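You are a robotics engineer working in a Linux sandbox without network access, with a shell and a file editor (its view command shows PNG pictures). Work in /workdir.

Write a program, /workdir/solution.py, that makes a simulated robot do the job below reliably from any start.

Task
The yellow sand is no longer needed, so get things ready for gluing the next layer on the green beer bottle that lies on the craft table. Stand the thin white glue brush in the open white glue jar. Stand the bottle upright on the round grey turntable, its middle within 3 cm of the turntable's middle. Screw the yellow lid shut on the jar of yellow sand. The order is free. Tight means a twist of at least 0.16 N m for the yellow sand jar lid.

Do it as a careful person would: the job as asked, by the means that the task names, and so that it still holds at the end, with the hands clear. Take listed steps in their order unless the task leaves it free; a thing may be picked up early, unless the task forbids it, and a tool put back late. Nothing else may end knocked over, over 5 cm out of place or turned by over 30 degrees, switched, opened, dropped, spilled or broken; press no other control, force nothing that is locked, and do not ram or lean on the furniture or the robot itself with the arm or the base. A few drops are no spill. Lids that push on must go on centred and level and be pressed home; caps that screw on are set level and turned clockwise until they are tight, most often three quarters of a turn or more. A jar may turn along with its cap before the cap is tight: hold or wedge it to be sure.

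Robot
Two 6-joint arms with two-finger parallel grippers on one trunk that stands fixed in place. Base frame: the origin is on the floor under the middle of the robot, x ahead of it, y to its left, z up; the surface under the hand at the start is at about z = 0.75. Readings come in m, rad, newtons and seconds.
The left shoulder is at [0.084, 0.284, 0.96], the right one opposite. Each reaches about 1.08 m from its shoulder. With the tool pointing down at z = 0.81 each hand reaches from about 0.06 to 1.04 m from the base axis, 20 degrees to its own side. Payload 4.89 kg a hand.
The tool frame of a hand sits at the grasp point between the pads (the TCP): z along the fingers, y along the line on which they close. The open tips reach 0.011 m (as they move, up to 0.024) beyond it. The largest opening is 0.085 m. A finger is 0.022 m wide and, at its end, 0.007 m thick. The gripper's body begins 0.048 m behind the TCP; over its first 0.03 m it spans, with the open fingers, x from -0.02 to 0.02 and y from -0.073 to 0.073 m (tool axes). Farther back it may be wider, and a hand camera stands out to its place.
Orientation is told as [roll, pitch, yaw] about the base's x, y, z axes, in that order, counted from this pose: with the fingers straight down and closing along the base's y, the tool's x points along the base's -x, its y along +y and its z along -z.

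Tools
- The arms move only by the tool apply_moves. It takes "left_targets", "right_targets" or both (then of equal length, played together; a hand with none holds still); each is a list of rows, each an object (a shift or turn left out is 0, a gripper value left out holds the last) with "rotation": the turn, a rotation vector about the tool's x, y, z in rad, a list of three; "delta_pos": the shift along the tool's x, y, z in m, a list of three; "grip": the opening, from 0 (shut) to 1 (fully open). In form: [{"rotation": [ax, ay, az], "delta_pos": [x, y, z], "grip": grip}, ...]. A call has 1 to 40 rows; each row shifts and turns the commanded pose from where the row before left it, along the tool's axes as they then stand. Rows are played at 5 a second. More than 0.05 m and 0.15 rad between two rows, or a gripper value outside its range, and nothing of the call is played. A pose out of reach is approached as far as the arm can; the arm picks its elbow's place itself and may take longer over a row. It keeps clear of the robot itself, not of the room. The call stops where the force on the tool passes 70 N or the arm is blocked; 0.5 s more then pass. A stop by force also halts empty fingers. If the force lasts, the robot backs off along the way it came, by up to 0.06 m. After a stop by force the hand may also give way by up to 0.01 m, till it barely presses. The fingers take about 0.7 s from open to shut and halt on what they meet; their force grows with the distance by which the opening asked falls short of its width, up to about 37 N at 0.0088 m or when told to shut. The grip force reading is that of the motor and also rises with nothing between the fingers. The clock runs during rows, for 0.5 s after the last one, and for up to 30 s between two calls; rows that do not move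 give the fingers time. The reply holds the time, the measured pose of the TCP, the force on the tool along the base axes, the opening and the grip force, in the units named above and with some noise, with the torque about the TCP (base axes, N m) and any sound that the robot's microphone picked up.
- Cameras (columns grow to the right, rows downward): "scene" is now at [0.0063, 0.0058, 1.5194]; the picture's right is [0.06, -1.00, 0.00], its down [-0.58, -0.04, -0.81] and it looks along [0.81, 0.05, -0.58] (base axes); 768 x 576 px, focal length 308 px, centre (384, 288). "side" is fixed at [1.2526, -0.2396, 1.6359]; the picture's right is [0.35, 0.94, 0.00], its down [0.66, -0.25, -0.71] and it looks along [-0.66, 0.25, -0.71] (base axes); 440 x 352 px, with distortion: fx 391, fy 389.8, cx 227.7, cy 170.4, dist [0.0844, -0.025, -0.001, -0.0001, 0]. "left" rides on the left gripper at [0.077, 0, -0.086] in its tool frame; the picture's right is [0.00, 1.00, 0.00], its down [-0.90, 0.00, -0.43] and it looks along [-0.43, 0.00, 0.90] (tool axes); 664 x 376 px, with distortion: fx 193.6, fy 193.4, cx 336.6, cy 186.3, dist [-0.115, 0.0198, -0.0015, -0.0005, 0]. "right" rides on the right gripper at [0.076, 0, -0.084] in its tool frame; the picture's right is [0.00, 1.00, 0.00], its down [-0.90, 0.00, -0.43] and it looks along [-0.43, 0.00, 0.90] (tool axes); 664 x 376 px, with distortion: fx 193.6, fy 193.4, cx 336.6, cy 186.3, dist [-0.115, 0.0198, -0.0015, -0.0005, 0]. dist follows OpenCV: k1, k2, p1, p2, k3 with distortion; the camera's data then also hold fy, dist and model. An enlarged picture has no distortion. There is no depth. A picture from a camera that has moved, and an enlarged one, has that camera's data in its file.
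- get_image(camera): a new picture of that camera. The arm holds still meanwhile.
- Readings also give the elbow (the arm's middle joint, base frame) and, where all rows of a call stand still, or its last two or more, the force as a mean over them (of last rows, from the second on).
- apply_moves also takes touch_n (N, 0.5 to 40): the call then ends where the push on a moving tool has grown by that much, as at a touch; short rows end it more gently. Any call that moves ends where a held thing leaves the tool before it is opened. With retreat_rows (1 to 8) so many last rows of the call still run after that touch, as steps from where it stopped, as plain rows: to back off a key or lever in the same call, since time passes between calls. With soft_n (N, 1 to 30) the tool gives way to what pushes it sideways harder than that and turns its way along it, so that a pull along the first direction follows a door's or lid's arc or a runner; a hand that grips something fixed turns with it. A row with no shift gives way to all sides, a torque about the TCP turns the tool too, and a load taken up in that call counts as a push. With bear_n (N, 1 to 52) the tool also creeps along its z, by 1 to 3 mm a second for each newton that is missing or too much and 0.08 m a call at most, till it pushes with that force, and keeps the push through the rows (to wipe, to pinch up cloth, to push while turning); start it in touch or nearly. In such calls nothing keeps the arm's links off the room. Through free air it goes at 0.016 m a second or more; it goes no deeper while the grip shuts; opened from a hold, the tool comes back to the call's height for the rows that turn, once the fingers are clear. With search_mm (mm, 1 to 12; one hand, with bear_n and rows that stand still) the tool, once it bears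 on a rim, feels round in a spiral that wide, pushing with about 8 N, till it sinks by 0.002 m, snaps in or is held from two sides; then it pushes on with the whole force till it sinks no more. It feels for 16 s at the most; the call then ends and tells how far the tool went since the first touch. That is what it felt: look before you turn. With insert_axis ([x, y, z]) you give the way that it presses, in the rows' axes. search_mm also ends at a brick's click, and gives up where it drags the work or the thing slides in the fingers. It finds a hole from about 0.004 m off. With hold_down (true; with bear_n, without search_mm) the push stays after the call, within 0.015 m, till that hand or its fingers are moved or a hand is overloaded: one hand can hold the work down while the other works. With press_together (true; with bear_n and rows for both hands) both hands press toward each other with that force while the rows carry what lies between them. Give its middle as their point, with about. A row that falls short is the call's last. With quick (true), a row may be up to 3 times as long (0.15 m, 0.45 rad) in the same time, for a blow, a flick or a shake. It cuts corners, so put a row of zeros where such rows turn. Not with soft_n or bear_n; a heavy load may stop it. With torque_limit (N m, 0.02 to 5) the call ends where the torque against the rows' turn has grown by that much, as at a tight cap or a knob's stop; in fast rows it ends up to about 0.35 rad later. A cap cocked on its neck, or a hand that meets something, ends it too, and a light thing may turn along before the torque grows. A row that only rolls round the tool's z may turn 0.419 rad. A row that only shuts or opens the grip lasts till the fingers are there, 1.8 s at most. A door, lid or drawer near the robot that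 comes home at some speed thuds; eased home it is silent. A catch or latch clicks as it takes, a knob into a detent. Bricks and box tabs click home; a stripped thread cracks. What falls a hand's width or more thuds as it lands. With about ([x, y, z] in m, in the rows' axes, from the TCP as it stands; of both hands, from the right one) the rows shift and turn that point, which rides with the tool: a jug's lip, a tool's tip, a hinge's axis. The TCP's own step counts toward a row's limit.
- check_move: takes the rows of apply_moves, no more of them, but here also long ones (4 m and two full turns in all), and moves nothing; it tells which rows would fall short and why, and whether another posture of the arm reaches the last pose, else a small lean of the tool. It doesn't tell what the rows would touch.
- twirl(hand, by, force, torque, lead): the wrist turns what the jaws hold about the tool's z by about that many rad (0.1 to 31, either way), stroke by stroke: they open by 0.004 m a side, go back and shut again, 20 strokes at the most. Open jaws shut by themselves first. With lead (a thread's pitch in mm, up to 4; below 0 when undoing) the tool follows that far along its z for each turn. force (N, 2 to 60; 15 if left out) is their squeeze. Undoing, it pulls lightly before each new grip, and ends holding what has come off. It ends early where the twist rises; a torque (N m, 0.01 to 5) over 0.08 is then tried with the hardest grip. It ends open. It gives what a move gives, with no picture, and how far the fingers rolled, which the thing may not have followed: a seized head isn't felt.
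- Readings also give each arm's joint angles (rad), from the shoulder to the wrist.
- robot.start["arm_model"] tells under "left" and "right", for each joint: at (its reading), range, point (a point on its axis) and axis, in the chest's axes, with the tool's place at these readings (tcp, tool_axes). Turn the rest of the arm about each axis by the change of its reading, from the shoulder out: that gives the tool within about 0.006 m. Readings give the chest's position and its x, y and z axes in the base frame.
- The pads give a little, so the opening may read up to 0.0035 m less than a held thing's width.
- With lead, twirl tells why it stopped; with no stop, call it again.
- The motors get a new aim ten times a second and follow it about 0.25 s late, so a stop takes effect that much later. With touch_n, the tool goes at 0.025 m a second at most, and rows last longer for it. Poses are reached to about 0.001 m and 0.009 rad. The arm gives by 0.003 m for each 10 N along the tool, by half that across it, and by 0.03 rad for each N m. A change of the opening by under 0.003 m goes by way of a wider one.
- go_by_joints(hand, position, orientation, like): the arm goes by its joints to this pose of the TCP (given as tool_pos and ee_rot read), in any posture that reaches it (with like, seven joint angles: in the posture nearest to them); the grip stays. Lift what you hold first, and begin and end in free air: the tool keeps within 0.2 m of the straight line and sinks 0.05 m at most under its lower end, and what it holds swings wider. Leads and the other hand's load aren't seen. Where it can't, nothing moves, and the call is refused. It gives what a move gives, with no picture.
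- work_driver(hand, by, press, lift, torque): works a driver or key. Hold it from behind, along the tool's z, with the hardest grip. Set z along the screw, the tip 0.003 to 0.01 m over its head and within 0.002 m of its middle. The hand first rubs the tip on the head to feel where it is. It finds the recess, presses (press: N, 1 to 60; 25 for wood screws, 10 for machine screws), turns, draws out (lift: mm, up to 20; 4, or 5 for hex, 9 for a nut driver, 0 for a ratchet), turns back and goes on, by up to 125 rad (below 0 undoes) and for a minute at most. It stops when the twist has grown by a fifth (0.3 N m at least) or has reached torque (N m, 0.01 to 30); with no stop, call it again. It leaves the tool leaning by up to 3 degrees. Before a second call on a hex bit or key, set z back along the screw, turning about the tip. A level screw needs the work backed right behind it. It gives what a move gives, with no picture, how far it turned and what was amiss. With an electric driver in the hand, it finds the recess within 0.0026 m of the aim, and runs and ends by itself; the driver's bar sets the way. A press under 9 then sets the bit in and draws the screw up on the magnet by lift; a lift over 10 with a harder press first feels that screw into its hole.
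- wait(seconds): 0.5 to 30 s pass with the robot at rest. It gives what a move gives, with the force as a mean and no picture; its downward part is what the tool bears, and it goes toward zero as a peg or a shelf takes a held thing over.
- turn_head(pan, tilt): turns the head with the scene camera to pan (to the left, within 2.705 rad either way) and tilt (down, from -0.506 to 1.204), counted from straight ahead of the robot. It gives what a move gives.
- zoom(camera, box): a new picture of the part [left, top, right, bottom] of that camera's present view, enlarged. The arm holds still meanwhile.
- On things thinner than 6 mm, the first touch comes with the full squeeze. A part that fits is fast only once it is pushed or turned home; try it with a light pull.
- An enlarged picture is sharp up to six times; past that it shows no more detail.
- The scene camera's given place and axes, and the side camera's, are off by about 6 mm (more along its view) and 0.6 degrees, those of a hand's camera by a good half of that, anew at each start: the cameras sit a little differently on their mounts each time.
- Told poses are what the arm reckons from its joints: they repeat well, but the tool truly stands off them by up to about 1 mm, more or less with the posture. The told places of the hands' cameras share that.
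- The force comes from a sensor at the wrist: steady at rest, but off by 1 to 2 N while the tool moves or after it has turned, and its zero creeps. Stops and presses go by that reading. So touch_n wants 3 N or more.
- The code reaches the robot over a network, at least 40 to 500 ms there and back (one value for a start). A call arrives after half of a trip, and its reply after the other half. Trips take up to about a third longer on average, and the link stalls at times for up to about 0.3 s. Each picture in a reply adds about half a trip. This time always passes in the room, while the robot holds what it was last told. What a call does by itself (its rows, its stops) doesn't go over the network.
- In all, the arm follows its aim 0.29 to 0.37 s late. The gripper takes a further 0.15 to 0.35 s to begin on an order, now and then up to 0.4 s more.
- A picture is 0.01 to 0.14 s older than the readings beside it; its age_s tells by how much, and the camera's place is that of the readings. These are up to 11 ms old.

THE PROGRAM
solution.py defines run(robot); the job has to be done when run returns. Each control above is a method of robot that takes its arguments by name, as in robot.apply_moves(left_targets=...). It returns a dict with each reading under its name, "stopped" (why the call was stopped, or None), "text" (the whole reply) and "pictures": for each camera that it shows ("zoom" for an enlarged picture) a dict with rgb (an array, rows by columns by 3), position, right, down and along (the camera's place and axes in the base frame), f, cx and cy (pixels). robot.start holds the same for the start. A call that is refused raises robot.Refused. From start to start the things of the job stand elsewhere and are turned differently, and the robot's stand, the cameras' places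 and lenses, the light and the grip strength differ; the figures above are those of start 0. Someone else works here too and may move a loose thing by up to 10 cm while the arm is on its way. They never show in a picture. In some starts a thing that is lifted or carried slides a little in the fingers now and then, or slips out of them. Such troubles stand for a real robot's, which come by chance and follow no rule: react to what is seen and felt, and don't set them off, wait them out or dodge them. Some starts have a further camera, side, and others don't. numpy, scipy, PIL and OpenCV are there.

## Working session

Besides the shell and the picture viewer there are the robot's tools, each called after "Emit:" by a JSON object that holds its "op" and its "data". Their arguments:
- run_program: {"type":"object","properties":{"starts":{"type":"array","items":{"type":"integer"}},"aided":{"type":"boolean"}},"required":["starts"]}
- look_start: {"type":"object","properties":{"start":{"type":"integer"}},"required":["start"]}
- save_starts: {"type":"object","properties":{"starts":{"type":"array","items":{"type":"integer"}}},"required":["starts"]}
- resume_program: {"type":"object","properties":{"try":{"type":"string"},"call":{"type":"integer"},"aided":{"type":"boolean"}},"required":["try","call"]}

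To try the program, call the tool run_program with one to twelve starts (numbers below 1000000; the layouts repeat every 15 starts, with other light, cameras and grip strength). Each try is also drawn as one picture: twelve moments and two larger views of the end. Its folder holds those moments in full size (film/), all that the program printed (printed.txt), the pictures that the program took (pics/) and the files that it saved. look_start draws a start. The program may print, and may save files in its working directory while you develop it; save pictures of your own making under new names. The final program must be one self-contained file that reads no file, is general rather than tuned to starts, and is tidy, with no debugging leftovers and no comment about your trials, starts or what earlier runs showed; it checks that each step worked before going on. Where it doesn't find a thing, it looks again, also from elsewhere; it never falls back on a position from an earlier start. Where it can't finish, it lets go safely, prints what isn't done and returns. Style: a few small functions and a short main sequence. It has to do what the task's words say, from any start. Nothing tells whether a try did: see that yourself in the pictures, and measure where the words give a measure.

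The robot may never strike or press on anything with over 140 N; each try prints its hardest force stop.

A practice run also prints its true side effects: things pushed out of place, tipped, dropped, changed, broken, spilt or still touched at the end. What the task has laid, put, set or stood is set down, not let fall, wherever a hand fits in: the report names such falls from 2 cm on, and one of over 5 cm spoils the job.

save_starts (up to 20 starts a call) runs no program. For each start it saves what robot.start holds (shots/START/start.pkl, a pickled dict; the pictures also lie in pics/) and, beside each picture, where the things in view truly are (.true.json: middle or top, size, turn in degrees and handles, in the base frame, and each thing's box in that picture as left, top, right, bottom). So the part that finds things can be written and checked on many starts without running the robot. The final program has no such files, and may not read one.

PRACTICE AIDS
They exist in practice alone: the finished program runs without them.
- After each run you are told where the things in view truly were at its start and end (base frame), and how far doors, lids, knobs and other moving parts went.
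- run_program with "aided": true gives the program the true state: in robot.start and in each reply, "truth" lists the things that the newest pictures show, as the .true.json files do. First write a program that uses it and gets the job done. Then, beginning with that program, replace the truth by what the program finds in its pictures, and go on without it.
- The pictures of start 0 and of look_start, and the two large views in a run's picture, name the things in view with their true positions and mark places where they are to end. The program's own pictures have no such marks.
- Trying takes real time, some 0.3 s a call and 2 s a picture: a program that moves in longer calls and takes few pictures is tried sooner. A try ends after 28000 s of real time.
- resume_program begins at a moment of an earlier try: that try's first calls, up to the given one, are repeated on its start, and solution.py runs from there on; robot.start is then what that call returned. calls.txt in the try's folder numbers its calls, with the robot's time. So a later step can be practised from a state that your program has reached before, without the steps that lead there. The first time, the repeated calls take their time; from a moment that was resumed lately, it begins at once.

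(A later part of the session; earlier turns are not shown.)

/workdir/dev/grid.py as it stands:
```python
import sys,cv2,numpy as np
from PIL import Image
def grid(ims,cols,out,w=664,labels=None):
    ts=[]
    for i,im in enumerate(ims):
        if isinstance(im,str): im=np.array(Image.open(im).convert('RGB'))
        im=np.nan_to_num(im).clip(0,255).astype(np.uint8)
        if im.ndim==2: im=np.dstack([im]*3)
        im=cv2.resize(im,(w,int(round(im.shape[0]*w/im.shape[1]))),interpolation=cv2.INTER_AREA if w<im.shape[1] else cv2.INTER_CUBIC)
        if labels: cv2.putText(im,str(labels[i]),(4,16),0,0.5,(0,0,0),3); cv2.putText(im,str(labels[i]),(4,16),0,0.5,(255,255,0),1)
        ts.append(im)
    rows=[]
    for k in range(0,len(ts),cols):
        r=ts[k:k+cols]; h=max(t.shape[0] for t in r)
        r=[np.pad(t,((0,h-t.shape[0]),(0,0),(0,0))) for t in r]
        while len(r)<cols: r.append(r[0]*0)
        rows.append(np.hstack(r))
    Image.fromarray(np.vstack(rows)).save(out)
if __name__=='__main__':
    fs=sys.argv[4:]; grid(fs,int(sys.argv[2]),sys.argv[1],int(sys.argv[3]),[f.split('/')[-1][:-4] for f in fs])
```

Emit:
{"op": "run_program", "data": {"starts": [45,49,54,57], "aided": true}}

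```text
start 45: the program ran to its end; ended at 738 s after 369 calls; force stops 0; side effects: sand yellow was pushed out of place; picture: runs/022_start45/film.png
truly, at the start (base frame, m): glue brush middle [0.693, 0.431, 0.754], turned -110.0 degrees; glue jar middle [0.578, 0.403, 0.797], turned 90.0 degrees; beer bottle middle [0.614, 0.24, 0.787], turned -148.0 degrees; banding wheel top [0.635, -0.305, 0.812], turned 90.0 degrees; yellow sand jar middle [0.873, 0.105, 0.789], turned -78.0 degrees; small spray bottle trigger middle [0.59, -0.18, 0.93], turned to -0.0 degrees (shut 0.0, open 20.0); red sand jar lid middle [0.558, -0.09, 0.826], turned 87.0 degrees; blue sand jar lid middle [0.55, 0.005, 0.826], turned 78.0 degrees; paint bottle cap middle [0.539, 0.506, 0.862], turned 110.0 degrees; paint bottle cap middle [0.55, 0.487, 0.85], turned 60.0 degrees; pink paint tube cap middle [0.565, 0.472, 0.845], turned 37.0 degrees; purple paint tube cap middle [0.515, 0.486, 0.845], turned -67.0 degrees; small spray bottle middle [0.56, -0.185, 0.862], turned -170.0 degrees; white paint tube cap middle [0.575, 0.508, 0.846], turned 108.0 degrees; red sand jar middle [0.558, -0.09, 0.789], turned 87.0 degrees; pink paint tube middle [0.562, 0.476, 0.8], turned 37.0 degrees
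truly, at the end (base frame, m): glue brush middle [0.577, 0.405, 0.845], turned -17.0 degrees; glue jar middle [0.578, 0.403, 0.797], turned 90.0 degrees; beer bottle middle [0.629, -0.303, 0.951], turned 141.0 degrees; banding wheel top [0.635, -0.305, 0.812], turned 90.0 degrees; yellow sand jar middle [0.955, 0.076, 0.789], turned -151.0 degrees; spares drawer middle [0.591, -0.529, 0.867], slid to 0.0 (shut 0.0, open 0.095); paint bottle cap middle [0.539, 0.506, 0.862], turned 110.0 degrees; mini drawer chest middle [0.585, -0.58, 0.835], turned 90.0 degrees; white paint tube cap middle [0.575, 0.508, 0.846], turned 108.0 degrees; paint bottle cap middle [0.55, 0.487, 0.85], turned 60.0 degrees; purple paint tube cap middle [0.515, 0.486, 0.845], turned -67.0 degrees; pink paint tube cap middle [0.565, 0.472, 0.845], turned 37.0 degrees; paint bottle middle [0.539, 0.506, 0.81], turned 110.0 degrees; white paint tube middle [0.57, 0.507, 0.801], turned 108.0 degrees; purple paint tube middle [0.521, 0.489, 0.801], turned -67.0 degrees; pink paint tube middle [0.562, 0.476, 0.8], turned 37.0 degrees
truly, parts that move: small spray bottle trigger turns from 0 (shut) to 20 (open) degrees: -0 at the start, -0 to -0 on the way, -0 at the end; spares drawer slides from 0 (shut) to 95 (open) mm: 0 at the start, 0 to 0 on the way, 0 at the end; sticks drawer slides from 0 (shut) to 95 (open) mm: 0 at the start, 0 to 0 on the way, 0 at the end; tubes drawer slides from 0 (shut) to 95 (open) mm: 0 at the start, 0 to 0 on the way, 0 at the end; corks drawer slides from 0 (shut) to 95 (open) mm: 0 at the start, 0 to 0 on the way, 0 at the end; dial turns from 0 (shut) to 355 (open) degrees: 0 at the start, 0 to 0 on the way, 0 at the end; banding wheel plate turns from 0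 (shut) to 360 (open) degrees: -0 at the start, -0.1 to -0 on the way, -0.1 at the end
  [136] MOVED yellow sand jar [0.872 0.105 0.789] -> [0.872 0.105 0.797] yaw -78.0 tilt 0 tools [array([0.87 , 0.105, 0.856]), array([ 0.52 , -0.661,  1.2  ])]
  [140] MOVED yellow sand jar [0.872 0.105 0.797] -> [0.872 0.105 0.83 ] yaw -78.0 tilt 0 tools [array([0.87 , 0.105, 0.89 ]), array([ 0.52 , -0.661,  1.2  ])]
  [144] MOVED yellow sand jar [0.872 0.105 0.83 ] -> [0.813 0.1   0.83 ] yaw -78.0 tilt 0 tools [array([0.811, 0.1  , 0.89 ]), array([ 0.52 , -0.661,  1.2  ])]
Trouble: the sand jar is no longer where it was
  [146] MOVED yellow sand jar [0.813 0.1   0.83 ] -> [0.813 0.1   0.85 ] yaw -78.0 tilt 0 tools [array([0.81 , 0.1  , 0.909]), array([ 0.52 , -0.661,  1.2  ])]
  [155] MOVED yellow sand jar [0.813 0.1   0.85 ] -> [0.908 0.074 0.901] yaw 62.0 tilt 38 tools [array([0.875, 0.089, 0.949]), array([ 0.52 , -0.661,  1.2  ])]
  [164] MOVED yellow sand jar [0.908 0.074 0.901] -> [0.951 0.081 0.891] yaw -144.0 tilt 7 tools [array([0.945, 0.077, 0.95 ]), array([ 0.52 , -0.661,  1.2  ])]
  [168] MOVED yellow sand jar [0.951 0.081 0.891] -> [0.955 0.074 0.789] yaw -126.0 tilt 0 tools [array([0.954, 0.075, 0.838]), array([ 0.519, -0.661,  1.2  ])]
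  [168] SLIDE yellow sand jar lid by [ 2.5  0.  -8.8] at [0.955 0.074 0.828] tilt 0
  [342] SLIDE yellow sand jar lid by [ 4.   0.2 -0.3] at [0.621 0.1   1.135] tilt 1
  [512] SLIDE beer bottle by [ 0.1  0.1 -2.5] at [ 0.523 -0.112  1.184] tilt 35
  [538] LEFT HAND beer bottle [ 0.634 -0.302  0.952] -> [ 0.629 -0.303  0.951] yaw 141.0 tilt 0 tools [array([0.519, 0.659, 1.2  ]), array([ 0.633, -0.302,  0.937])]
The job is done.

start 49: the program ran to its end; ended at 630 s after 364 calls; force stops 0; side effects: sand yellow was pushed out of place; picture: runs/022_start49/film.png
truly, at the start (base frame, m): glue brush middle [0.643, 0.381, 0.754], turned -110.0 degrees; glue jar middle [0.528, 0.353, 0.797], turned 90.0 degrees; beer bottle middle [0.564, 0.19, 0.787], turned -148.0 degrees; banding wheel top [0.585, -0.355, 0.812], turned 90.0 degrees; yellow sand jar middle [0.774, 0.086, 0.789], turned 179.0 degrees; small spray bottle trigger middle [0.54, -0.23, 0.93], turned to -0.0 degrees (shut 0.0, open 20.0); pink paint tube cap middle [0.515, 0.422, 0.845], turned 37.0 degrees; paint bottle cap middle [0.5, 0.437, 0.85], turned 60.0 degrees; paint bottle cap middle [0.489, 0.456, 0.862], turned 110.0 degrees; white paint tube cap middle [0.525, 0.458, 0.846], turned 108.0 degrees; purple paint tube cap middle [0.465, 0.436, 0.845], turned -67.0 degrees; red sand jar lid middle [0.508, -0.14, 0.826], turned 87.0 degrees; blue sand jar lid middle [0.5, -0.045, 0.826], turned 78.0 degrees; pink paint tube middle [0.512, 0.426, 0.8], turned 37.0 degrees; small spray bottle middle [0.51, -0.235, 0.862], turned -170.0 degrees; white paint tube middle [0.52, 0.457, 0.801], turned 108.0 degrees
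truly, at the end (base frame, m): glue brush middle [0.528, 0.353, 0.845], turned -154.0 degrees; glue jar middle [0.528, 0.353, 0.797], turned 90.0 degrees; beer bottle middle [0.59, -0.35, 0.951], turned 160.0 degrees; banding wheel top [0.585, -0.355, 0.812], turned 91.0 degrees; yellow sand jar middle [0.907, 0.027, 0.789], turned -154.0 degrees; spares drawer middle [0.541, -0.579, 0.867], slid to 0.0 (shut 0.0, open 0.095); mini drawer chest middle [0.535, -0.63, 0.835], turned 90.0 degrees; paint bottle cap middle [0.489, 0.456, 0.862], turned 110.0 degrees; white paint tube cap middle [0.525, 0.458, 0.846], turned 108.0 degrees; paint bottle cap middle [0.5, 0.437, 0.85], turned 60.0 degrees; purple paint tube cap middle [0.465, 0.436, 0.845], turned -67.0 degrees; sticks drawer middle [0.541, -0.579, 0.785], slid to 0.0 (shut 0.0, open 0.095); pink paint tube cap middle [0.515, 0.422, 0.845], turned 37.0 degrees; glue stick middle [0.495, -0.485, 0.798], turned 90.0 degrees; white paint tube middle [0.52, 0.457, 0.801], turned 108.0 degrees; paint bottle middle [0.489, 0.456, 0.81], turned 110.0 degrees
truly, parts that move: small spray bottle trigger turns from 0 (shut) to 20 (open) degrees: -0 at the start, -0 to -0 on the way, -0 at the end; spares drawer slides from 0 (shut) to 95 (open) mm: 0 at the start, 0 to 0 on the way, 0 at the end; sticks drawer slides from 0 (shut) to 95 (open) mm: 0 at the start, 0 to 0 on the way, 0 at the end; tubes drawer slides from 0 (shut) to 95 (open) mm: 0 at the start, 0 to 0 on the way, 0 at the end; corks drawer slides from 0 (shut) to 95 (open) mm: 0 at the start, 0 to 0 on the way, 0 at the end; dial turns from 0 (shut) to 355 (open) degrees: 0 at the start, 0 to 0 on the way, 0 at the end; banding wheel plate turns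 from 0 (shut) to 360 (open) degrees: -0 at the start, -0.2 to 0.6 on the way, 0.6 at the end
  [97] SLIDE yellow sand jar lid by [-1.6 -0.3  2.7] at [0.774 0.086 0.868] tilt 1
  [106] MOVED yellow sand jar [0.774 0.085 0.789] -> [0.774 0.085 0.797] yaw 179.0 tilt 1 tools [array([0.773, 0.084, 0.857]), array([ 0.52 , -0.661,  1.201])]
  [109] MOVED yellow sand jar [0.774 0.085 0.797] -> [0.774 0.086 0.828] yaw 180.0 tilt 0 tools [array([0.773, 0.084, 0.889]), array([ 0.52 , -0.661,  1.201])]
  [112] MOVED yellow sand jar [0.774 0.086 0.828] -> [0.786 0.144 0.829] yaw 180.0 tilt 0 tools [array([0.786, 0.142, 0.89 ]), array([ 0.519, -0.661,  1.201])]
Trouble: the sand jar is no longer where it was
  [114] MOVED yellow sand jar [0.786 0.144 0.829] -> [0.786 0.144 0.849] yaw 180.0 tilt 0 tools [array([0.785, 0.141, 0.909]), array([ 0.52 , -0.661,  1.201])]
  [120] MOVED yellow sand jar [0.786 0.144 0.849] -> [0.905 0.028 0.789] yaw -131.0 tilt 0 tools [array([0.908, 0.024, 0.838]), array([ 0.518, -0.661,  1.201])]
  [120] SLIDE yellow sand jar lid by [  0.5   0.8 -11.7] at [0.905 0.028 0.828] tilt 0
  [121] SLIDE yellow sand jar lid by [ 0.8 -0.1 -4.4] at [0.905 0.028 0.829] tilt 1
  [269] SLIDE yellow sand jar lid by [ 4.1 -0.   0.5] at [0.619 0.1   1.135] tilt 1
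  [425] SLIDE beer bottle by [6.5 0.3 6.2] at [ 0.584 -0.253  1.18 ] tilt 22
The job is done.

start 54: the program ran to its end; ended at 583 s after 302 calls; force stops 0; side effects: none; picture: runs/022_start54/film.png
truly, at the start (base frame, m): glue brush middle [0.729, 0.412, 0.754], turned 167.0 degrees; glue jar middle [0.578, 0.303, 0.797], turned 90.0 degrees; beer bottle middle [0.614, 0.14, 0.787], turned -148.0 degrees; banding wheel top [0.635, -0.405, 0.812], turned 90.0 degrees; yellow sand jar middle [0.677, -0.06, 0.789], turned -87.0 degrees; small spray bottle trigger middle [0.59, -0.28, 0.93], turned to -0.0 degrees (shut 0.0, open 20.0); pink paint tube cap middle [0.565, 0.372, 0.845], turned 37.0 degrees; paint bottle cap middle [0.55, 0.387, 0.85], turned 60.0 degrees; paint bottle cap middle [0.539, 0.406, 0.862], turned 110.0 degrees; purple paint tube cap middle [0.515, 0.386, 0.845], turned -67.0 degrees; white paint tube cap middle [0.575, 0.408, 0.846], turned 108.0 degrees; red sand jar lid middle [0.558, -0.19, 0.826], turned 87.0 degrees; small spray bottle middle [0.56, -0.285, 0.862], turned -170.0 degrees; pink paint tube middle [0.562, 0.376, 0.8], turned 37.0 degrees; blue sand jar lid middle [0.55, -0.095, 0.826], turned 78.0 degrees; purple paint tube middle [0.521, 0.389, 0.801], turned -67.0 degrees
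truly, at the end (base frame, m): glue brush middle [0.579, 0.303, 0.845], turned 97.0 degrees; glue jar middle [0.578, 0.303, 0.797], turned 90.0 degrees; beer bottle middle [0.639, -0.402, 0.951], turned 143.0 degrees; banding wheel top [0.635, -0.405, 0.812], turned 90.0 degrees; yellow sand jar middle [0.679, -0.058, 0.789], turned -108.0 degrees; spares drawer middle [0.591, -0.629, 0.867], slid to 0.0 (shut 0.0, open 0.095); tubes drawer middle [0.591, -0.731, 0.867], slid to 0.0 (shut 0.0, open 0.095); mini drawer chest middle [0.585, -0.68, 0.835], turned 90.0 degrees; glue stick middle [0.545, -0.535, 0.798], turned 90.0 degrees; sticks drawer middle [0.591, -0.629, 0.785], slid to 0.0 (shut 0.0, open 0.095); paint bottle cap middle [0.539, 0.406, 0.862], turned 110.0 degrees; white paint tube cap middle [0.575, 0.408, 0.846], turned 108.0 degrees; paint bottle cap middle [0.55, 0.387, 0.85], turned 60.0 degrees; purple paint tube cap middle [0.515, 0.386, 0.845], turned -67.0 degrees
truly, parts that move: small spray bottle trigger turns from 0 (shut) to 20 (open) degrees: -0 at the start, -0 to -0 on the way, -0 at the end; spares drawer slides from 0 (shut) to 95 (open) mm: 0 at the start, 0 to 0 on the way, 0 at the end; tubes drawer slides from 0 (shut) to 95 (open) mm: 0 at the start, 0 to 0 on the way, 0 at the end; sticks drawer slides from 0 (shut) to 95 (open) mm: 0 at the start, 0 to 0 on the way, 0 at the end; corks drawer slides from 0 (shut) to 95 (open) mm: 0 at the start, 0 to 0 on the way, 0 at the end; banding wheel plate turns from 0 (shut) to 360 (open) degrees: -0 at the start, -0 to 0.2 on the way, 0.2 at the end; dial turns from 0 (shut) to 355 (open) degrees: 0 at the start, 0 to 0 on the way, 0 at the end
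  [114] MOVED yellow sand jar [ 0.678 -0.06   0.79 ] -> [ 0.678 -0.06   0.797] yaw -87.0 tilt 2 tools [array([ 0.676, -0.056,  0.857]), array([ 0.52, -0.66,  1.2 ])]
  [119] MOVED yellow sand jar [ 0.678 -0.06   0.797] -> [ 0.678 -0.059  0.79 ] yaw -87.0 tilt 2 tools [array([ 0.676, -0.054,  0.849]), array([ 0.52, -0.66,  1.2 ])]
  [204] SLIDE yellow sand jar by [ 1.2 -0.3 -2.1] at [0.62  0.099 1.098] tilt 1
  [204] SLIDE yellow sand jar lid by [ 3.1 -0.6 -0.9] at [0.621 0.099 1.135] tilt 1
  [384] SLIDE beer bottle by [ 4.6 -0.   0. ] at [ 0.633 -0.402  0.993] tilt 1
  [390] LEFT HAND beer bottle [ 0.634 -0.403  0.952] -> [ 0.639 -0.402  0.951] yaw 143.0 tilt 0 tools [array([0.52, 0.66, 1.2 ]), array([ 0.635, -0.403,  0.942])]
  [505] SLIDE glue brush by [2.4 0.8 1.2] at [0.546 0.284 0.959] tilt 61
The job is done.

start 57: the program ran to its end; ended at 597 s after 362 calls; force stops 0; side effects: sand yellow was pushed out of place; picture: runs/022_start57/film.png
truly, at the start (base frame, m): glue brush middle [0.674, 0.378, 0.754], turned 180.0 degrees; glue jar middle [0.528, 0.303, 0.797], turned 90.0 degrees; beer bottle middle [0.564, 0.14, 0.787], turned -148.0 degrees; banding wheel top [0.585, -0.405, 0.812], turned 90.0 degrees; yellow sand jar middle [0.735, -0.018, 0.789], turned 70.0 degrees; small spray bottle trigger middle [0.54, -0.28, 0.93], turned to -0.0 degrees (shut 0.0, open 20.0); red sand jar lid middle [0.508, -0.19, 0.826], turned 87.0 degrees; small spray bottle middle [0.51, -0.285, 0.862], turned -170.0 degrees; blue sand jar lid middle [0.5, -0.095, 0.826], turned 78.0 degrees; red sand jar middle [0.508, -0.19, 0.789], turned 87.0 degrees; blue sand jar middle [0.5, -0.095, 0.789], turned 78.0 degrees; funnel middle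 [0.627, -0.176, 0.791], turned -70.0 degrees; paint bottle cap middle [0.489, 0.406, 0.862], turned 110.0 degrees; paint bottle cap middle [0.5, 0.387, 0.85], turned 60.0 degrees; pink paint tube cap middle [0.515, 0.372, 0.845], turned 37.0 degrees; white paint tube cap middle [0.525, 0.408, 0.846], turned 108.0 degrees
truly, at the end (base frame, m): glue brush middle [0.534, 0.287, 0.844], turned 115.0 degrees; glue jar middle [0.528, 0.303, 0.797], turned 90.0 degrees; beer bottle middle [0.586, -0.403, 0.951], turned 149.0 degrees; banding wheel top [0.585, -0.405, 0.812], turned 90.0 degrees; yellow sand jar middle [0.9, -0.025, 0.789], turned 4.0 degrees; spares drawer middle [0.541, -0.629, 0.867], slid to 0.0 (shut 0.0, open 0.095); mini drawer chest middle [0.535, -0.68, 0.835], turned 90.0 degrees; sticks drawer middle [0.541, -0.629, 0.785], slid to 0.0 (shut 0.0, open 0.095); glue stick middle [0.495, -0.535, 0.798], turned 90.0 degrees; corks drawer middle [0.541, -0.731, 0.785], slid to 0.0 (shut 0.0, open 0.095); paint bottle cap middle [0.489, 0.406, 0.862], turned 110.0 degrees; white paint tube cap middle [0.525, 0.408, 0.846], turned 108.0 degrees; paint bottle cap middle [0.5, 0.387, 0.85], turned 60.0 degrees
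truly, parts that move: small spray bottle trigger turns from 0 (shut) to 20 (open) degrees: -0 at the start, -0 to -0 on the way, -0 at the end; spares drawer slides from 0 (shut) to 95 (open) mm: 0 at the start, 0 to 0 on the way, 0 at the end; sticks drawer slides from 0 (shut) to 95 (open) mm: 0 at the start, 0 to 0 on the way, 0 at the end; corks drawer slides from 0 (shut) to 95 (open) mm: 0 at the start, 0 to 0 on the way, 0 at the end; dial turns from 0 (shut) to 355 (open) degrees: 0 at the start, 0 to 0 on the way, 0 at the end; banding wheel plate turns from 0 (shut) to 360 (open) degrees: -0 at the start, -0 to -0 on the way, -0 at the end; tubes drawer slides from 0 (shut) to 95 (open) mm: 0 at the start, 0 to 0 on the way, 0 at the end; kitchen scale tare button slides from 0 (shut) to 2 (open) mm: -0 at the start, -0 to -0 on the way, -0 at the end
  [102] MOVED yellow sand jar [ 0.736 -0.018  0.789] -> [ 0.736 -0.018  0.797] yaw 70.0 tilt 0 tools [array([0.52, 0.66, 1.2 ]), array([ 0.735, -0.017,  0.855])]
  [105] MOVED yellow sand jar [ 0.736 -0.018  0.797] -> [ 0.736 -0.017  0.829] yaw 70.0 tilt 0 tools [array([0.52, 0.66, 1.2 ]), array([ 0.735, -0.016,  0.887])]
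  [108] MOVED yellow sand jar [ 0.736 -0.017  0.829] -> [ 0.749 -0.075  0.889] yaw 70.0 tilt 0 tools [array([0.519, 0.661, 1.201]), array([ 0.749, -0.074,  0.942])]
  [108] SLIDE yellow sand jar lid by [ 2.   0.6 -5.4] at [ 0.749 -0.075  0.929] tilt 0
Trouble: the sand jar is no longer where it was
  [115] SLIDE yellow sand jar lid by [ 0.2  0.1 -9.8] at [ 0.903 -0.026  0.829] tilt 0
  [117] SLIDE yellow sand jar by [ 1.   0.1 -6.1] at [ 0.903 -0.026  0.79 ] tilt 0
  [117] SLIDE yellow sand jar lid by [ 0.7 -0.1 -6.2] at [ 0.903 -0.026  0.83 ] tilt 0
  [263] SLIDE yellow sand jar lid by [3.4 0.6 0.7] at [ 0.621 -0.1    1.139] tilt 1
  [544] LEFT HAND glue brush [0.527 0.303 0.845] -> [0.531 0.298 0.845] yaw 135.0 tilt 92 tools [array([0.526, 0.28 , 0.885]), array([ 0.52 , -0.659,  1.2  ])]
  [546] MOVED glue brush [0.531 0.298 0.845] -> [0.534 0.287 0.844] yaw 115.0 tilt 99 tools [array([0.526, 0.234, 0.91 ]), array([ 0.52 , -0.659,  1.2  ])]
The job is done.
```

```bash
cd /workdir; for s in 45 49 54 57; do echo == $s; grep -v -e SURVEY -e '^  ' -e '^$' -e 'plan' -e lifted runs/022_start$s/log.txt | sed 's/ inspect / /' | cut -c1-125; done
```

```text
== 45
[70] fits turntable=59 glue jar=32 open jar=18 capped jar=6 lid=47 lying bottle=50 standing bottle=8 lying brush=33
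[92] lid moved 0.004 90 [-1.   1.6  0.5]a0.0t0
[123] sand jar moved 0.003 63 [-2.7  1.4  0. ]a0.0t0
[123] measure lid s81 shift [ 0.18   1.182 -1.321] [-1.9  1.4 -1. ]a0.1t0
[131] weight 9.0
[135] press [-0.239 -0.146 -0.823]
[139] weight 1.5
[144] RECOVER   ~~~~~~~~~~^^^^^^^
<run_path>.Trouble: the sand jar is no longer where it was
[169] let go lid [ -0.1   1.6 -12.5]a0.9t0 foot z 0.811
[241] fits turntable=60 glue jar=32 open jar=7 capped jar=54 lid=8 lying bottle=50 standing bottle=7 lying brush=32
[268] sand jar moved 0.003 90 [-1.5  1.9  0. ]a0.0t0
[318] measure lid s86 shift [1.08 1.3  1.7 ] [-0.9  1.3  1.2]a0.0t1
[342] twirl {'stopped': 'the twist at the wrist rose to the torque asked for', 't': 341.5, 'fingers rolled': 4.52, 'strokes':
[382] let go sand jar [-1.8 -0.2  0.8]a0.0t0 foot z 0.751
[452] fits turntable=58 glue jar=31 open jar=8 capped jar=52 lid=8 lying bottle=49 standing bottle=7 lying brush=32
[477] bottle moved 0.007 ['36', 's62', 's62'] [-0.4  2.2  1. ]a0.1t90
[502] weight 4.8
[519] track 0.0 ['27', '34'] [-1.5  2.5  0. ]a0.0tNone
[519] lean -8.494 0.307 true 6
[526] track 0.0 ['26', '27'] [-1.5  2.9  0. ]a0.0tNone
[526] lean 0.0 0.282 true 2
[536] let go bottle [-1.3 -0.3  3.6]a0.4t2 foot z 0.817
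[611] fits turntable=52 glue jar=32 open jar=3 capped jar=51 lid=8 lying bottle=16 standing bottle=32 lying brush=33
[630] brush moved 0.002 52 [-0.6 -0.3  0. ]a0.0t1
[655] glue jar moved 0.005 21 [-1.7  2.  -0.5]a0.0t0
[669] let go brush [ 0.5 -0.1 -0.4]a0.2t89 foot z 0.753
[737] fits turntable=51 glue jar=31 open jar=3 capped jar=51 lid=8 lying bottle=16 standing bottle=32 lying brush=14
[737] handle True 0.416
== 49
[55] fits turntable=56 glue jar=31 open jar=28 capped jar=4 lid=30 lying bottle=49 standing bottle=8 lying brush=31
[78] lid moved 0.001 81 [0.2 1.2 0.5]a0.0t0
[94] sand jar moved 0.002 45 [ 0.7 -0.2  0. ]a0.0t0
[94] measure lid s63 shift [ 0.669 -1.087 -1.317] [ 0.2 -0.2 -1.7]a0.3t0
[101] weight 0.7
[104] press [ 0.307 -0.113  1.098]
[108] weight 0.9
[112] RECOVER   ~~~~~~~~~~^^^^^^^
<run_path>.Trouble: the sand jar is no longer where it was
[121] let go lid [  2.3  -1.2 -15.2]a0.4t1 foot z 0.808
[183] fits turntable=57 glue jar=32 open jar=8 capped jar=30 lid=10 lying bottle=50 standing bottle=8 lying brush=31
[204] sand jar moved 0.002 80 [0.1 0.9 0. ]a0.0t0
[247] measure lid s85 shift [-0.08 -0.12  0.54] [ 0.9 -0.1  0. ]a0.0t0
[269] twirl {'stopped': 'the twist at the wrist rose to the torque asked for', 't': 269.4, 'fingers rolled': 4.573, 'strokes'
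[309] let go sand jar [-1.9  2.   1.5]a0.2t2 foot z 0.753
[371] fits turntable=56 glue jar=31 open jar=8 capped jar=24 lid=10 lying bottle=50 standing bottle=8 lying brush=31
[394] bottle moved 0.003 ['29', 's67', 's66'] [-3.  -0.5  1. ]a0.1t90
[416] weight 4.5
[430] track 0.001 ['23', '30'] [0.5 2.3 0. ]a0.0tNone
[430] lean -18.252 0.272 true 17
[437] track 0.001 ['23', '23'] [0.1 1.9 0. ]a0.0tNone
[437] lean -1.086 0.281 true 1
[445] let go bottle [-4.  -3.  11.2]a0.5t2 foot z 0.824
[511] fits turntable=48 glue jar=31 open jar=4 capped jar=24 lid=11 lying bottle=18 standing bottle=31 lying brush=31
[532] brush moved 0.003 53 [-0.  -1.2  0. ]a0.0t1
[557] glue jar moved 0.001 24 [ 0.4 -0.3 -0.5]a0.0t0
[569] let go brush [ 0.6 -0.   0.7]a0.3t89 foot z 0.754
[629] fits turntable=48 glue jar=30 open jar=4 capped jar=24 lid=10 lying bottle=18 standing bottle=31 lying brush=14
[629] handle True 0.428
== 54
[61] fits turntable=50 glue jar=29 open jar=36 capped jar=6 lid=45 lying bottle=51 standing bottle=7 lying brush=23
[84] lid moved 0.003 85 [-1.7 -0.2  0.5]a0.0t0
[101] sand jar moved 0.001 38 [-1.8  0.7  0. ]a0.0t0
[101] measure lid s73 shift [-1.267 -1.138 -1.043] [-2.  -0.5 -0.6]a0.2t2
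[108] weight -0.1
[112] press [ 0.002 -0.256 -0.031]
[116] weight 1.6
[119] let go lid [-2.  -0.1 -0.8]a0.2t2 foot z 0.823
[126] sand jar moved 0.002 83 [-1.4  0.1  0. ]a0.0t0
[181] measure lid s86 shift [-0.3  -0.08 -0.22] [-2.3 -0.1  0.3]a0.0t1
[204] twirl {'stopped': 'the twist at the wrist rose to the torque asked for', 't': 204.1, 'fingers rolled': 4.52, 'strokes':
[249] let go sand jar [-0.1 -0.7  1.5]a0.1t1 foot z 0.752
[314] fits turntable=50 glue jar=29 open jar=6 capped jar=61 lid=10 lying bottle=50 standing bottle=7 lying brush=22
[340] bottle moved 0.009 ['31', 's69', 's69'] [-0.8  3.3  1. ]a0.1t90
[364] weight 4.7
[380] track 0 ['s69', '20'] [0.  2.5 0. ]a0.0tNone
[380] lean 0.0 0.33 true 0
[389] let go bottle [2.3 0.4 8.4]a0.3t1 foot z 0.821
[455] fits turntable=44 glue jar=29 open jar=4 capped jar=60 lid=9 lying bottle=19 standing bottle=32 lying brush=23
[479] brush moved 0.002 47 [-0.1 -0.   0. ]a0.5t1
[505] glue jar moved 0.002 19 [ 0.4  1.  -0.5]a0.0t0
[518] let go brush [-0.8 -0.2  0.6]a0.3t89 foot z 0.755
[582] fits turntable=44 glue jar=27 open jar=4 capped jar=61 lid=8 lying bottle=19 standing bottle=32 lying brush=13
[582] handle True 0.406
== 57
[52] fits turntable=55 glue jar=34 open jar=28 capped jar=6 lid=51 lying bottle=53 standing bottle=9 lying brush=44
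[75] lid moved 0.003 85 [-2.3 -0.4  0.5]a0.0t0
[91] sand jar moved 0.001 55 [-0.1  0.1  0. ]a0.0t0
[91] measure lid s85 shift [-1.157  1.594  0.179] [-0.5  0.4  0.6]a0.2t0
[97] weight 1.0
[100] press [-0.219 -0.476 -0.102]
[104] weight 1.7
[108] RECOVER   ~~~~~~~~~~^^^^^^^
<run_path>.Trouble: the sand jar is no longer where it was
[117] let go lid [  0.6   1.7 -21.9]a0.3t0 foot z 0.803
[178] fits turntable=56 glue jar=33 open jar=6 capped jar=54 lid=6 lying bottle=52 standing bottle=8 lying brush=45
[198] sand jar moved 0.004 88 [-0.9  1.8  0. ]a0.0t0
[241] measure lid s92 shift [-0.54  1.38  4.34] [-1.5  1.4  0.8]a0.0t1
[263] twirl {'stopped': 'the twist at the wrist rose to the torque asked for', 't': 262.7, 'fingers rolled': 4.485, 'strokes'
[297] let go sand jar [-0.3 -0.7 -2.4]a0.4t1 foot z 0.748
[354] fits turntable=55 glue jar=34 open jar=6 capped jar=50 lid=6 lying bottle=53 standing bottle=9 lying brush=42
[378] bottle moved 0.004 ['27', 's66', 's66'] [-1.1  3.1  1. ]a0.0t90
[402] weight 5.0
[415] track 0.0 ['24', '33'] [1.5 1.4 0. ]a0.0tNone
[415] lean -1.171 0.317 true 0
[424] let go bottle [-0.4 -0.7  3.9]a0.2t1 foot z 0.817
[481] fits turntable=46 glue jar=33 open jar=3 capped jar=52 lid=7 lying bottle=17 standing bottle=29 lying brush=44
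[503] brush moved 0.004 45 [-0.8  0.7  0. ]a1.0t1
[530] glue jar moved 0.007 21 [-1.9  0.4 -0.5]a0.0t0
[542] let go brush [-0.5 -0.  -0.2]a0.1t89 foot z 0.753
[597] fits turntable=46 glue jar=33 open jar=3 capped jar=52 lid=6 lying bottle=17 standing bottle=29 lying brush=16
[597] handle True 0.404
```

```bash
cd /workdir; ls runs; cat dev/s_common.py; sed -n 1,60p dev/t_lid4.py | cut -c1-200; for r in runs/01[0-4]*; do echo == $r; grep -i -e press -e offset -e seat -e catch $r/printed.txt | head -12 | cut -c1-220; done
```

```text
002_start0
003_start0
004_start3
005_start3
006_start3
007_start3
008_start0
008_start10
008_start11
008_start13
008_start7
008_start9
009_start0
010_start13
010_start7
011_start7
012_start7
013_start7
014_start7
015_start7
016_start16
016_start17
016_start23
016_start24
016_start26
016_start27
016_start28
016_start29
017_start24
018_start30
018_start31
018_start33
018_start34
018_start35
018_start36
018_start40
018_start42
019_start0
020_start35
021_start1
022_start45
022_start49
022_start54
022_start57
import pickle,sys,json,glob,time,warnings
warnings.simplefilter('ignore')
sys.path.insert(0,'/workdir/dev')
from grid import grid
for f in ('p_motion','p_plan','p_view','p_find'): exec(open(f'/workdir/dev/{f}.py').read())
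exec(open('/workdir/dev/t_known.py').read())
def load_run(run):
    pics=pickle.load(open(glob.glob(f'/workdir/runs/{run}/pics.pkl')[0],'rb')); M={'scene':np.eye(4)}
    for side in SIDES:
        P=[p for p in pics if p['cam']==side and p['tag']=='survey']; M[side]=mount_error([View(p) for p in P],P[-1]['tools'][side])
    for p in pics: p['view']=View(p,M[p['cam']]); p['truth'].setdefault('yellow sand jar lid',{'centre':[*(offset(pics)+[.955,.075]),.7555],'yaw':90,'tilt':0})
    return pics
def views(pics,tag,cams=('left','right')): return [p['view'] for p in pics if p['tag']==tag and p['cam'] in cams]
def offset(pics):
    return np.round((np.array([p for p in pics if p['tag']=='survey'][-1]['truth']['banding wheel']['top'][:2])-[.635,-.305])/.05)*.05
col=lambda H,k=4: cv2.applyColorMap((ramp(H,0.75,1.05)*255).astype(np.uint8),cv2.COLORMAP_TURBO)[::-1,::-1,::-1].repeat(k,0).repeat(k,1)

ALLRUNS=['017_start24']+[f'018_start{s}' for s in (30,31,33,34,35,36,40,42)]
def err(name,P,truth):
    Q=true_pose(name,truth[NAMES[name]]); L=SHAPES[name][-1][1]
    d=(carry(P,np.array([L/2*UP]))-carry(Q,np.array([L/2*UP])))[0]
    if abs(Q[2,2])<0.5: return f"al{d@Q[:3,2]*1000:+.1f} lat{d@Q[:3,1]*1000:+.1f} h{np.degrees(np.arctan2(P[:3,2]@Q[:3,1],P[:3,2]@Q[:3,2])):+.1f}"
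    return f"{d[0]*1000:+.1f},{d[1]*1000:+.1f}"
def twist(a,centre,w1,w0):
    F,Tq=w1[0]-w0[0],w1[1]-w0[1]
    return float(round((Tq+np.cross(a.read('tool_pos')-centre,F))[2],3))
def run(robot):
    a=Arm(robot,'left'); b=Arm(robot,'right'); box=[247,170,427,272]; shot(robot,'x','left',box,a); room=known_room((-.05,-.05))
    centre=np.array([*T['yellow sand jar']['centre'][:2],.822]); rel=hold(0.65,-1,0.002)
    a.go(frame(centre,level(-0.9),UP)@rel); w=wrench(a); a.grip(0); a.shift(0.03*UP,0.005); print('weight',wrench(a)[0]-w[0],lj(shot(robot,'l','left',box,a)))
    a.load=np.c_[carry(np.linalg.inv(rel),np.array([[0,0,-.02],[0,0,-.05]])),[.026,.026]]
    c=np.array([0.62,0.1,1.12]); a.travel(room,frame(c,level(-1.75),UP)@rel); print(lj(shot(robot,'air','left',box,a)))
    g=frame(c-0.072*UP,level(1.1),UP)@hold(1.2,1,0.015)@motion((0,0,0.008)); b.travel(room,motion(-0.07*g[:3,2])@g); shot(robot,'hold0','right'); shot(robot,'hold0s','scene',[250,150,490,330])
    print(robot.check_move(right_targets=[{'delta_pos':[0,0,0.07]}])['text'][:300])
    b.go(g,0.01); print(b.read('tool_pos'),g[:3,3]); w0=wrench(a); v0=wrench(b); print(b.grip(0)); a.pressing=b.pressing=True
    w=wrench(a); v=wrench(b); print('held',w[0]-w0[0],twist(a,c,w,w0),twist(b,c,v,v0),lj(shot(robot,'hold1','right'))); shot(robot,'hold1s','scene',[250,150,490,330])
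    for k in range(12):
        a.follow([motion(turn=-0.07*UP,about=c)@a.aim]); w=wrench(a,5); v=wrench(b,5)
        print(k,'F',w[0]-w0[0],twist(a,c,w,w0),twist(b,c,v,v0),[k for k in a.reply if not k.startswith(('left','right','chest','head'))][3:-2],lj(shot(robot,f'k{k}','scene',[300,150,420,240])))
        if abs(twist(b,c,v,v0))>0.45: break
    b.grip(0.07); w=wrench(a,5); v=wrench(b,5); print('open',twist(a,c,w,w0),twist(b,c,v,v0),lj(shot(robot,'e','scene',[250,150,490,330])))
    pickle.dump(PICS,open('pics.pkl','wb'))
== runs/010_start13
== runs/010_start7
== runs/011_start7
0 press [-0.5  0.2  5.9] sank [ 0.4 -0.3 -0.8] aim [ 0.931 -0.432 -3.925]
1 press [-0.4  0.2  5.2] sank [ 0.3  0.  -0.1] aim [ 0.886 -0.694 -4.896]
2 press [-0.8  1.3  5.9] sank [ 0.7 -0.2 -0.3] aim [ 0.97  -0.438 -3.973]
3 press [-0.6  0.2  5.9] sank [ 0.8 -0.4  0. ] aim [ 0.942 -0.41  -3.937]
4 press [-4.1  1.9 26. ] sank [ 1.9 -1.1 -0.4] aim [  2.714  -1.534 -19.82 ]
5 press [-3.7  1.4 27.6] sank [ 2.4 -1.4 -0.5] aim [  2.832  -1.87  -19.204]
6 press [-3.8  1.7 26.2] sank [ 2.4 -1.1 -0.2] aim [  3.     -1.751 -19.225]
7 press [-5.5  1.8 28.6] sank [ 2.5 -1.  -0.3] aim [  3.099  -1.707 -19.867]
== runs/012_start7
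0 press [-1.   1.6 27.8] sank [ 3.2 -1.4 -0.3] aim [  2.094  -1.2   -20.197] tw -0.011
1 press [-1.7  1.6 27.4] sank [ 2.7 -1.2 -0.7] aim [  1.88   -1.468 -21.292] tw -0.003
2 press [-1.   0.6 26.6] sank [ 2.2 -2.1  0. ] aim [  1.786  -1.355 -19.502] tw 0.082
3 press [-0.8  1.6 35.6] sank [ 2.7 -1.9 -0.7] aim [  1.825  -1.931 -26.665] tw 0.008
4 press [ 0.4  0.2 34.7] sank [ 3.3 -1.8 -0.8] aim [  1.884  -1.435 -26.052] tw -0.051
5 press [-2.8  1.3 19.4] sank [ 2.  -1.5 -0.5] aim [  2.049  -1.456 -13.481] tw 0.04
== runs/013_start7
== runs/014_start7
```

```bash
cd /workdir; for r in 009_start0 010_start13 010_start7 011_start7 013_start7 014_start7 019_start0; do echo == $r; head -14 runs/$r/printed.txt | cut -c1-170; done; grep -n -e press -e weights runs/020_start35/log.txt | head -3; grep -n "get_image\|zoom" runs/022_start54/calls.txt | sed -n 25,30p;  sed -n 72,84p runs/022_start54/calls.txt
```

```text
== 009_start0
(np.float64(0.030325811973620515), np.float64(0.07185748706187334), np.float64(0.03078566164437334), np.float64(0.030325811973620515), 'right', -1, -0.25, 15, 66)
b_hover []
fingers []
at 25.0 [0.615 0.236 0.789] [-4.3  3.2 -0.3] [-0.42 -0.63 -0.12] 0.0851 0.1 ['truth', 'pictures']
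grip 27.0 [0.615 0.236 0.79 ] [-4.4  3.2 -0.2] [-0.39 -0.65 -0.12] 0.0762 36.6 ['truth', 'pictures']
b_grip [([0.614, 0.24, 0.787], -148.0, 90)]
lift 29.1 [0.615 0.236 0.839] [-4.5  3.4 -5.2] [-0.34 -0.63 -0.15] 0.0762 35.9 ['truth', 'pictures']
b_lift [([0.613, 0.24, 0.837], -148.0, 90)]
over 44.0 [ 0.633 -0.305  1.008] [-3.  -0.1 -2.5] [ 0.    0.12 -0.05] 0.0755 35.0 ['truth', 'pictures']
b_over [([0.635, -0.305, 1.009], 134.0, 0)]
b_scene [([0.635, -0.305, 1.009], 134.0, 0)]
True
down 48.5 [ 0.634 -0.305  0.949] [ 0.2  0.1 -4.1] [-0.01  0.05 -0.02] 0.0755 35.2 ['stopped in row 9 (right hand)', 'truth', 'pictures']
open 49.6 [ 0.634 -0.305  0.95 ] [ 0.3 -0.1 -0.2] [ 0.02 -0.02  0.02] 0.0851 0.1 ['truth', 'pictures']
== 010_start13
plan 0.013932802847358173 0.35
False [0.955 0.025 0.776] [0.955 0.025 0.775]
0.0467 42.0
lifted [([0.955, 0.025, 0.785], 90.0, 0), ([0.855, 0.026, 0.789], 146.0, 0)] [0.956 0.025 0.786]
off (0, 0) False dz -0.0039 F [6.8 7.3 4.6] [([0.855, 0.027, 0.824], 180.0, 0), ([0.885, 0.064, 0.789], 142.0, 0)]
off (0.002, 0) False dz -0.0035 F [0.3 0.3 2.1] [([0.854, 0.024, 0.825], 180.0, 0), ([0.885, 0.064, 0.789], 142.0, 0)]
off (0, 0.002) False dz -0.0031 F [0.7 1.4 0.6] [([0.857, 0.026, 0.825], 180.0, 0), ([0.885, 0.064, 0.789], 142.0, 0)]
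off (-0.003, 0) False dz -0.0038 F [0.  0.9 2.2] [([0.857, 0.028, 0.824], 180.0, 0), ([0.885, 0.064, 0.789], 142.0, 0)]
off (0, -0.003) False dz -0.0041 F [-0.7 -0.8  0.8] [([0.853, 0.029, 0.824], 180.0, 0), ([0.885, 0.064, 0.789], 142.0, 0)]
off (0.004, 0) False dz -0.0044 F [-0.9 -0.6  0.4] [([0.852, 0.024, 0.824], 180.0, 0), ([0.885, 0.064, 0.789], 142.0, 0)]
off (0, 0.004) False dz -0.0037 F [1.  0.5 0.3] [([0.859, 0.024, 0.824], 180.0, 0), ([0.885, 0.064, 0.789], 142.0, 0)]
== 010_start7
plan 0.0275 0.5
False [0.903 0.029 0.775] [0.903 0.028 0.775]
0.0471 31.0
lifted [([0.906, 0.025, 0.786], 91.0, 0), ([0.954, -0.055, 0.789], 169.0, 0)] [0.905 0.026 0.786]
off (0, 0) True dz -0.0001 F [ 0.3 -0.2  0. ] [([0.955, -0.055, 0.829], 105.0, 0), ([0.955, -0.055, 0.789], 169.0, 0)]
off (0.002, 0) True dz 0.0001 F [0.3 0.5 1.4] [([0.953, -0.053, 0.829], 106.0, 0), ([0.953, -0.054, 0.789], 170.0, 0)]
off (0, 0.002) True dz 0.0002 F [-1.2 -0.6  1.2] [([0.953, -0.056, 0.829], 106.0, 0), ([0.953, -0.056, 0.789], 170.0, 0)]
off (-0.003, 0) True dz -0.0001 F [ 0.1 -1.   1. ] [([0.957, -0.057, 0.829], 106.0, 0), ([0.957, -0.057, 0.789], 170.0, 0)]
off (0, -0.003) True dz 0.0 F [1.1 0.6 1.4] [([0.956, -0.053, 0.829], 106.0, 0), ([0.956, -0.053, 0.789], 170.0, 0)]
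off (0.004, 0) False dz 0.0 F [ 0.  -0.3  5. ] [([0.951, -0.052, 0.829], 106.0, 0), ([0.951, -0.052, 0.789], 170.0, 0)]
off (0, 0.004) False dz -0.0001 F [-0.5 -0.7  5. ] [([0.952, -0.059, 0.829], 106.0, 0), ([0.952, -0.059, 0.789], 170.0, 0)]
== 011_start7
[ 0.951 -0.053  0.864]
off (0.005, 0) True dz 0.0043 F [-0.1 -0.2  0. ] [([0.951, -0.053, 0.834], 105.0, 0), ([0.954, -0.055, 0.789], 169.0, 0)]
off (0, 0.005) True dz 0.0042 F [-0.2  0.9  0.6] [([0.951, -0.059, 0.833], 106.0, 0), ([0.954, -0.055, 0.789], 169.0, 0)]
off (-0.004, 0) True dz 0.0042 F [ 0.1  0.4 -0.5] [([0.958, -0.06, 0.833], 106.0, 0), ([0.954, -0.055, 0.789], 169.0, 0)]
off (0, -0.004) True dz 0.0044 F [-0.2  0.4  1.8] [([0.958, -0.054, 0.834], 106.0, 0), ([0.954, -0.055, 0.789], 169.0, 0)]
off (0.003, 0) True dz 0.0044 F [-0.2  0.4 -0.2] [([0.953, -0.055, 0.834], 106.0, 0), ([0.954, -0.055, 0.789], 169.0, 0)]
off (0, 0.003) True dz 0.0044 F [ 0.2 -0.9  0.2] [([0.953, -0.058, 0.834], 106.0, 1), ([0.954, -0.055, 0.789], 169.0, 0)]
off (-0.002, 0) True dz 0.0044 F [1.1 0.7 1.6] [([0.956, -0.058, 0.834], 106.0, 0), ([0.955, -0.055, 0.789], 169.0, 0)]
off (0, 0.0015) True dz 0.0042 F [-1.1  0.3 -0.2] [([0.954, -0.058, 0.833], 106.0, 0), ([0.955, -0.055, 0.789], 169.0, 0)]
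off (0, 0) True dz 0.0044 F [-0.6  1.5  0.5] [([0.954, -0.057, 0.834], 106.0, 0), ([0.955, -0.055, 0.789], 169.0, 0)]
range [-74. -32.]
0 press [-0.5  0.2  5.9] sank [ 0.4 -0.3 -0.8] aim [ 0.931 -0.432 -3.925]
   twist [np.float64(0.023), np.float64(-0.029), np.float64(-0.041)] F [-0.4  0.9  6.3] True [([0.955, -0.055, 0.829], 64.0, 0), ([0.955, -0.055, 0.789], 169.0, 0)]
1 press [-0.4  0.2  5.2] sank [ 0.3  0.  -0.1] aim [ 0.886 -0.694 -4.896]
== 013_start7
weight [-0.2  0.3 -1. ] [([0.957, -0.049, 0.855], -117.0, 0), ([0.957, -0.049, 0.818], -108.0, 0)]
[([0.62, 0.099, 1.123], -165.0, 0), ([0.62, 0.099, 1.086], -157.0, 0)]
Traceback (most recent call last):
  File "solution.py", line 339, in run
    g=frame(c-0.072*UP,level(0.9),UP)@hold(1.4,-1,0.015)@motion((0,0,0.008)); b.travel(room,motion(-0.07*g[:3,2])@g); shot(robot,'hold0','right'); shot(robot,'hold0s','sc
                                                                              ~~~~~~~~^^^^^^^^^^^^^^^^^^^^^^^^^^^^^^
  File "solution.py", line 256, in travel
    raise Trouble(f"no clear way for the {self.side} hand")
<run_path>.Trouble: no clear way for the right hand
== 014_start7
weight [ 0.   0.3 -1.2] [([0.957, -0.049, 0.855], -117.0, 0), ([0.957, -0.049, 0.818], -108.0, 0)]
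[([0.62, 0.1, 1.124], -165.0, 0), ([0.62, 0.1, 1.087], -157.0, 0)]
every row is in reach
[0.614 0.09  1.079] [0.615 0.09  1.078]
0.0459
held [ 0.1 -0.2  0.5] -0.041 0.023 [([0.62, 0.1, 1.124], -165.0, 0), ([0.62, 0.1, 1.087], -157.0, 0)]
0 F [ 0.4 -0.6  0.4] 0.206 -0.295 [] [([0.621, 0.1, 1.124], -169.0, 0), ([0.62, 0.1, 1.087], -157.0, 0)]
1 F [ 0.  -0.6  1.5] 0.289 -0.264 [] [([0.62, 0.1, 1.124], -173.0, 0), ([0.62, 0.1, 1.087], -157.0, 0)]
2 F [-0.2 -1.3  1.9] 0.398 -0.358 [] [([0.62, 0.1, 1.124], -175.0, 0), ([0.62, 0.1, 1.087], -159.0, 0)]
3 F [-0.2 -1.9  1.2] 0.225 -0.2 [] [([0.62, 0.099, 1.124], 180.0, 1), ([0.619, 0.099, 1.087], -164.0, 1)]
4 F [-0.1 -1.8  1.1] 0.424 -0.306 [] [([0.62, 0.099, 1.124], 176.0, 2), ([0.619, 0.098, 1.087], -168.0, 2)]
5 F [ 0.6 -1.1  1.7] 0.572 -0.543 [] [([0.62, 0.099, 1.124], 173.0, 3), ([0.619, 0.098, 1.087], -171.0, 3)]
open 0.043 0.086 [([0.619, 0.1, 1.123], 172.0, 3), ([0.618, 0.098, 1.086], -172.0, 3)]
== 019_start0
7:[102] press [-0.045  0.394 -1.163]
8:[108] weights -0.1 1.7 1.5
55:55 61.2 s get_image
58:58 84.5 s zoom
64:64 100.8 s zoom
76:76 126.6 s zoom
90:90 181.5 s zoom
110:110 259.0 s get_image
72 120.3 s apply_moves
73 122.4 s apply_moves
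74 124.7 s apply_moves
75 126.4 s apply_moves
76 126.6 s zoom
77 128.4 s apply_moves
78 131.9 s apply_moves
79 134.2 s apply_moves
80 136.1 s apply_moves
81 145.8 s apply_moves
82 154.5 s apply_moves
83 156.2 s apply_moves
84 163.0 s apply_moves
```

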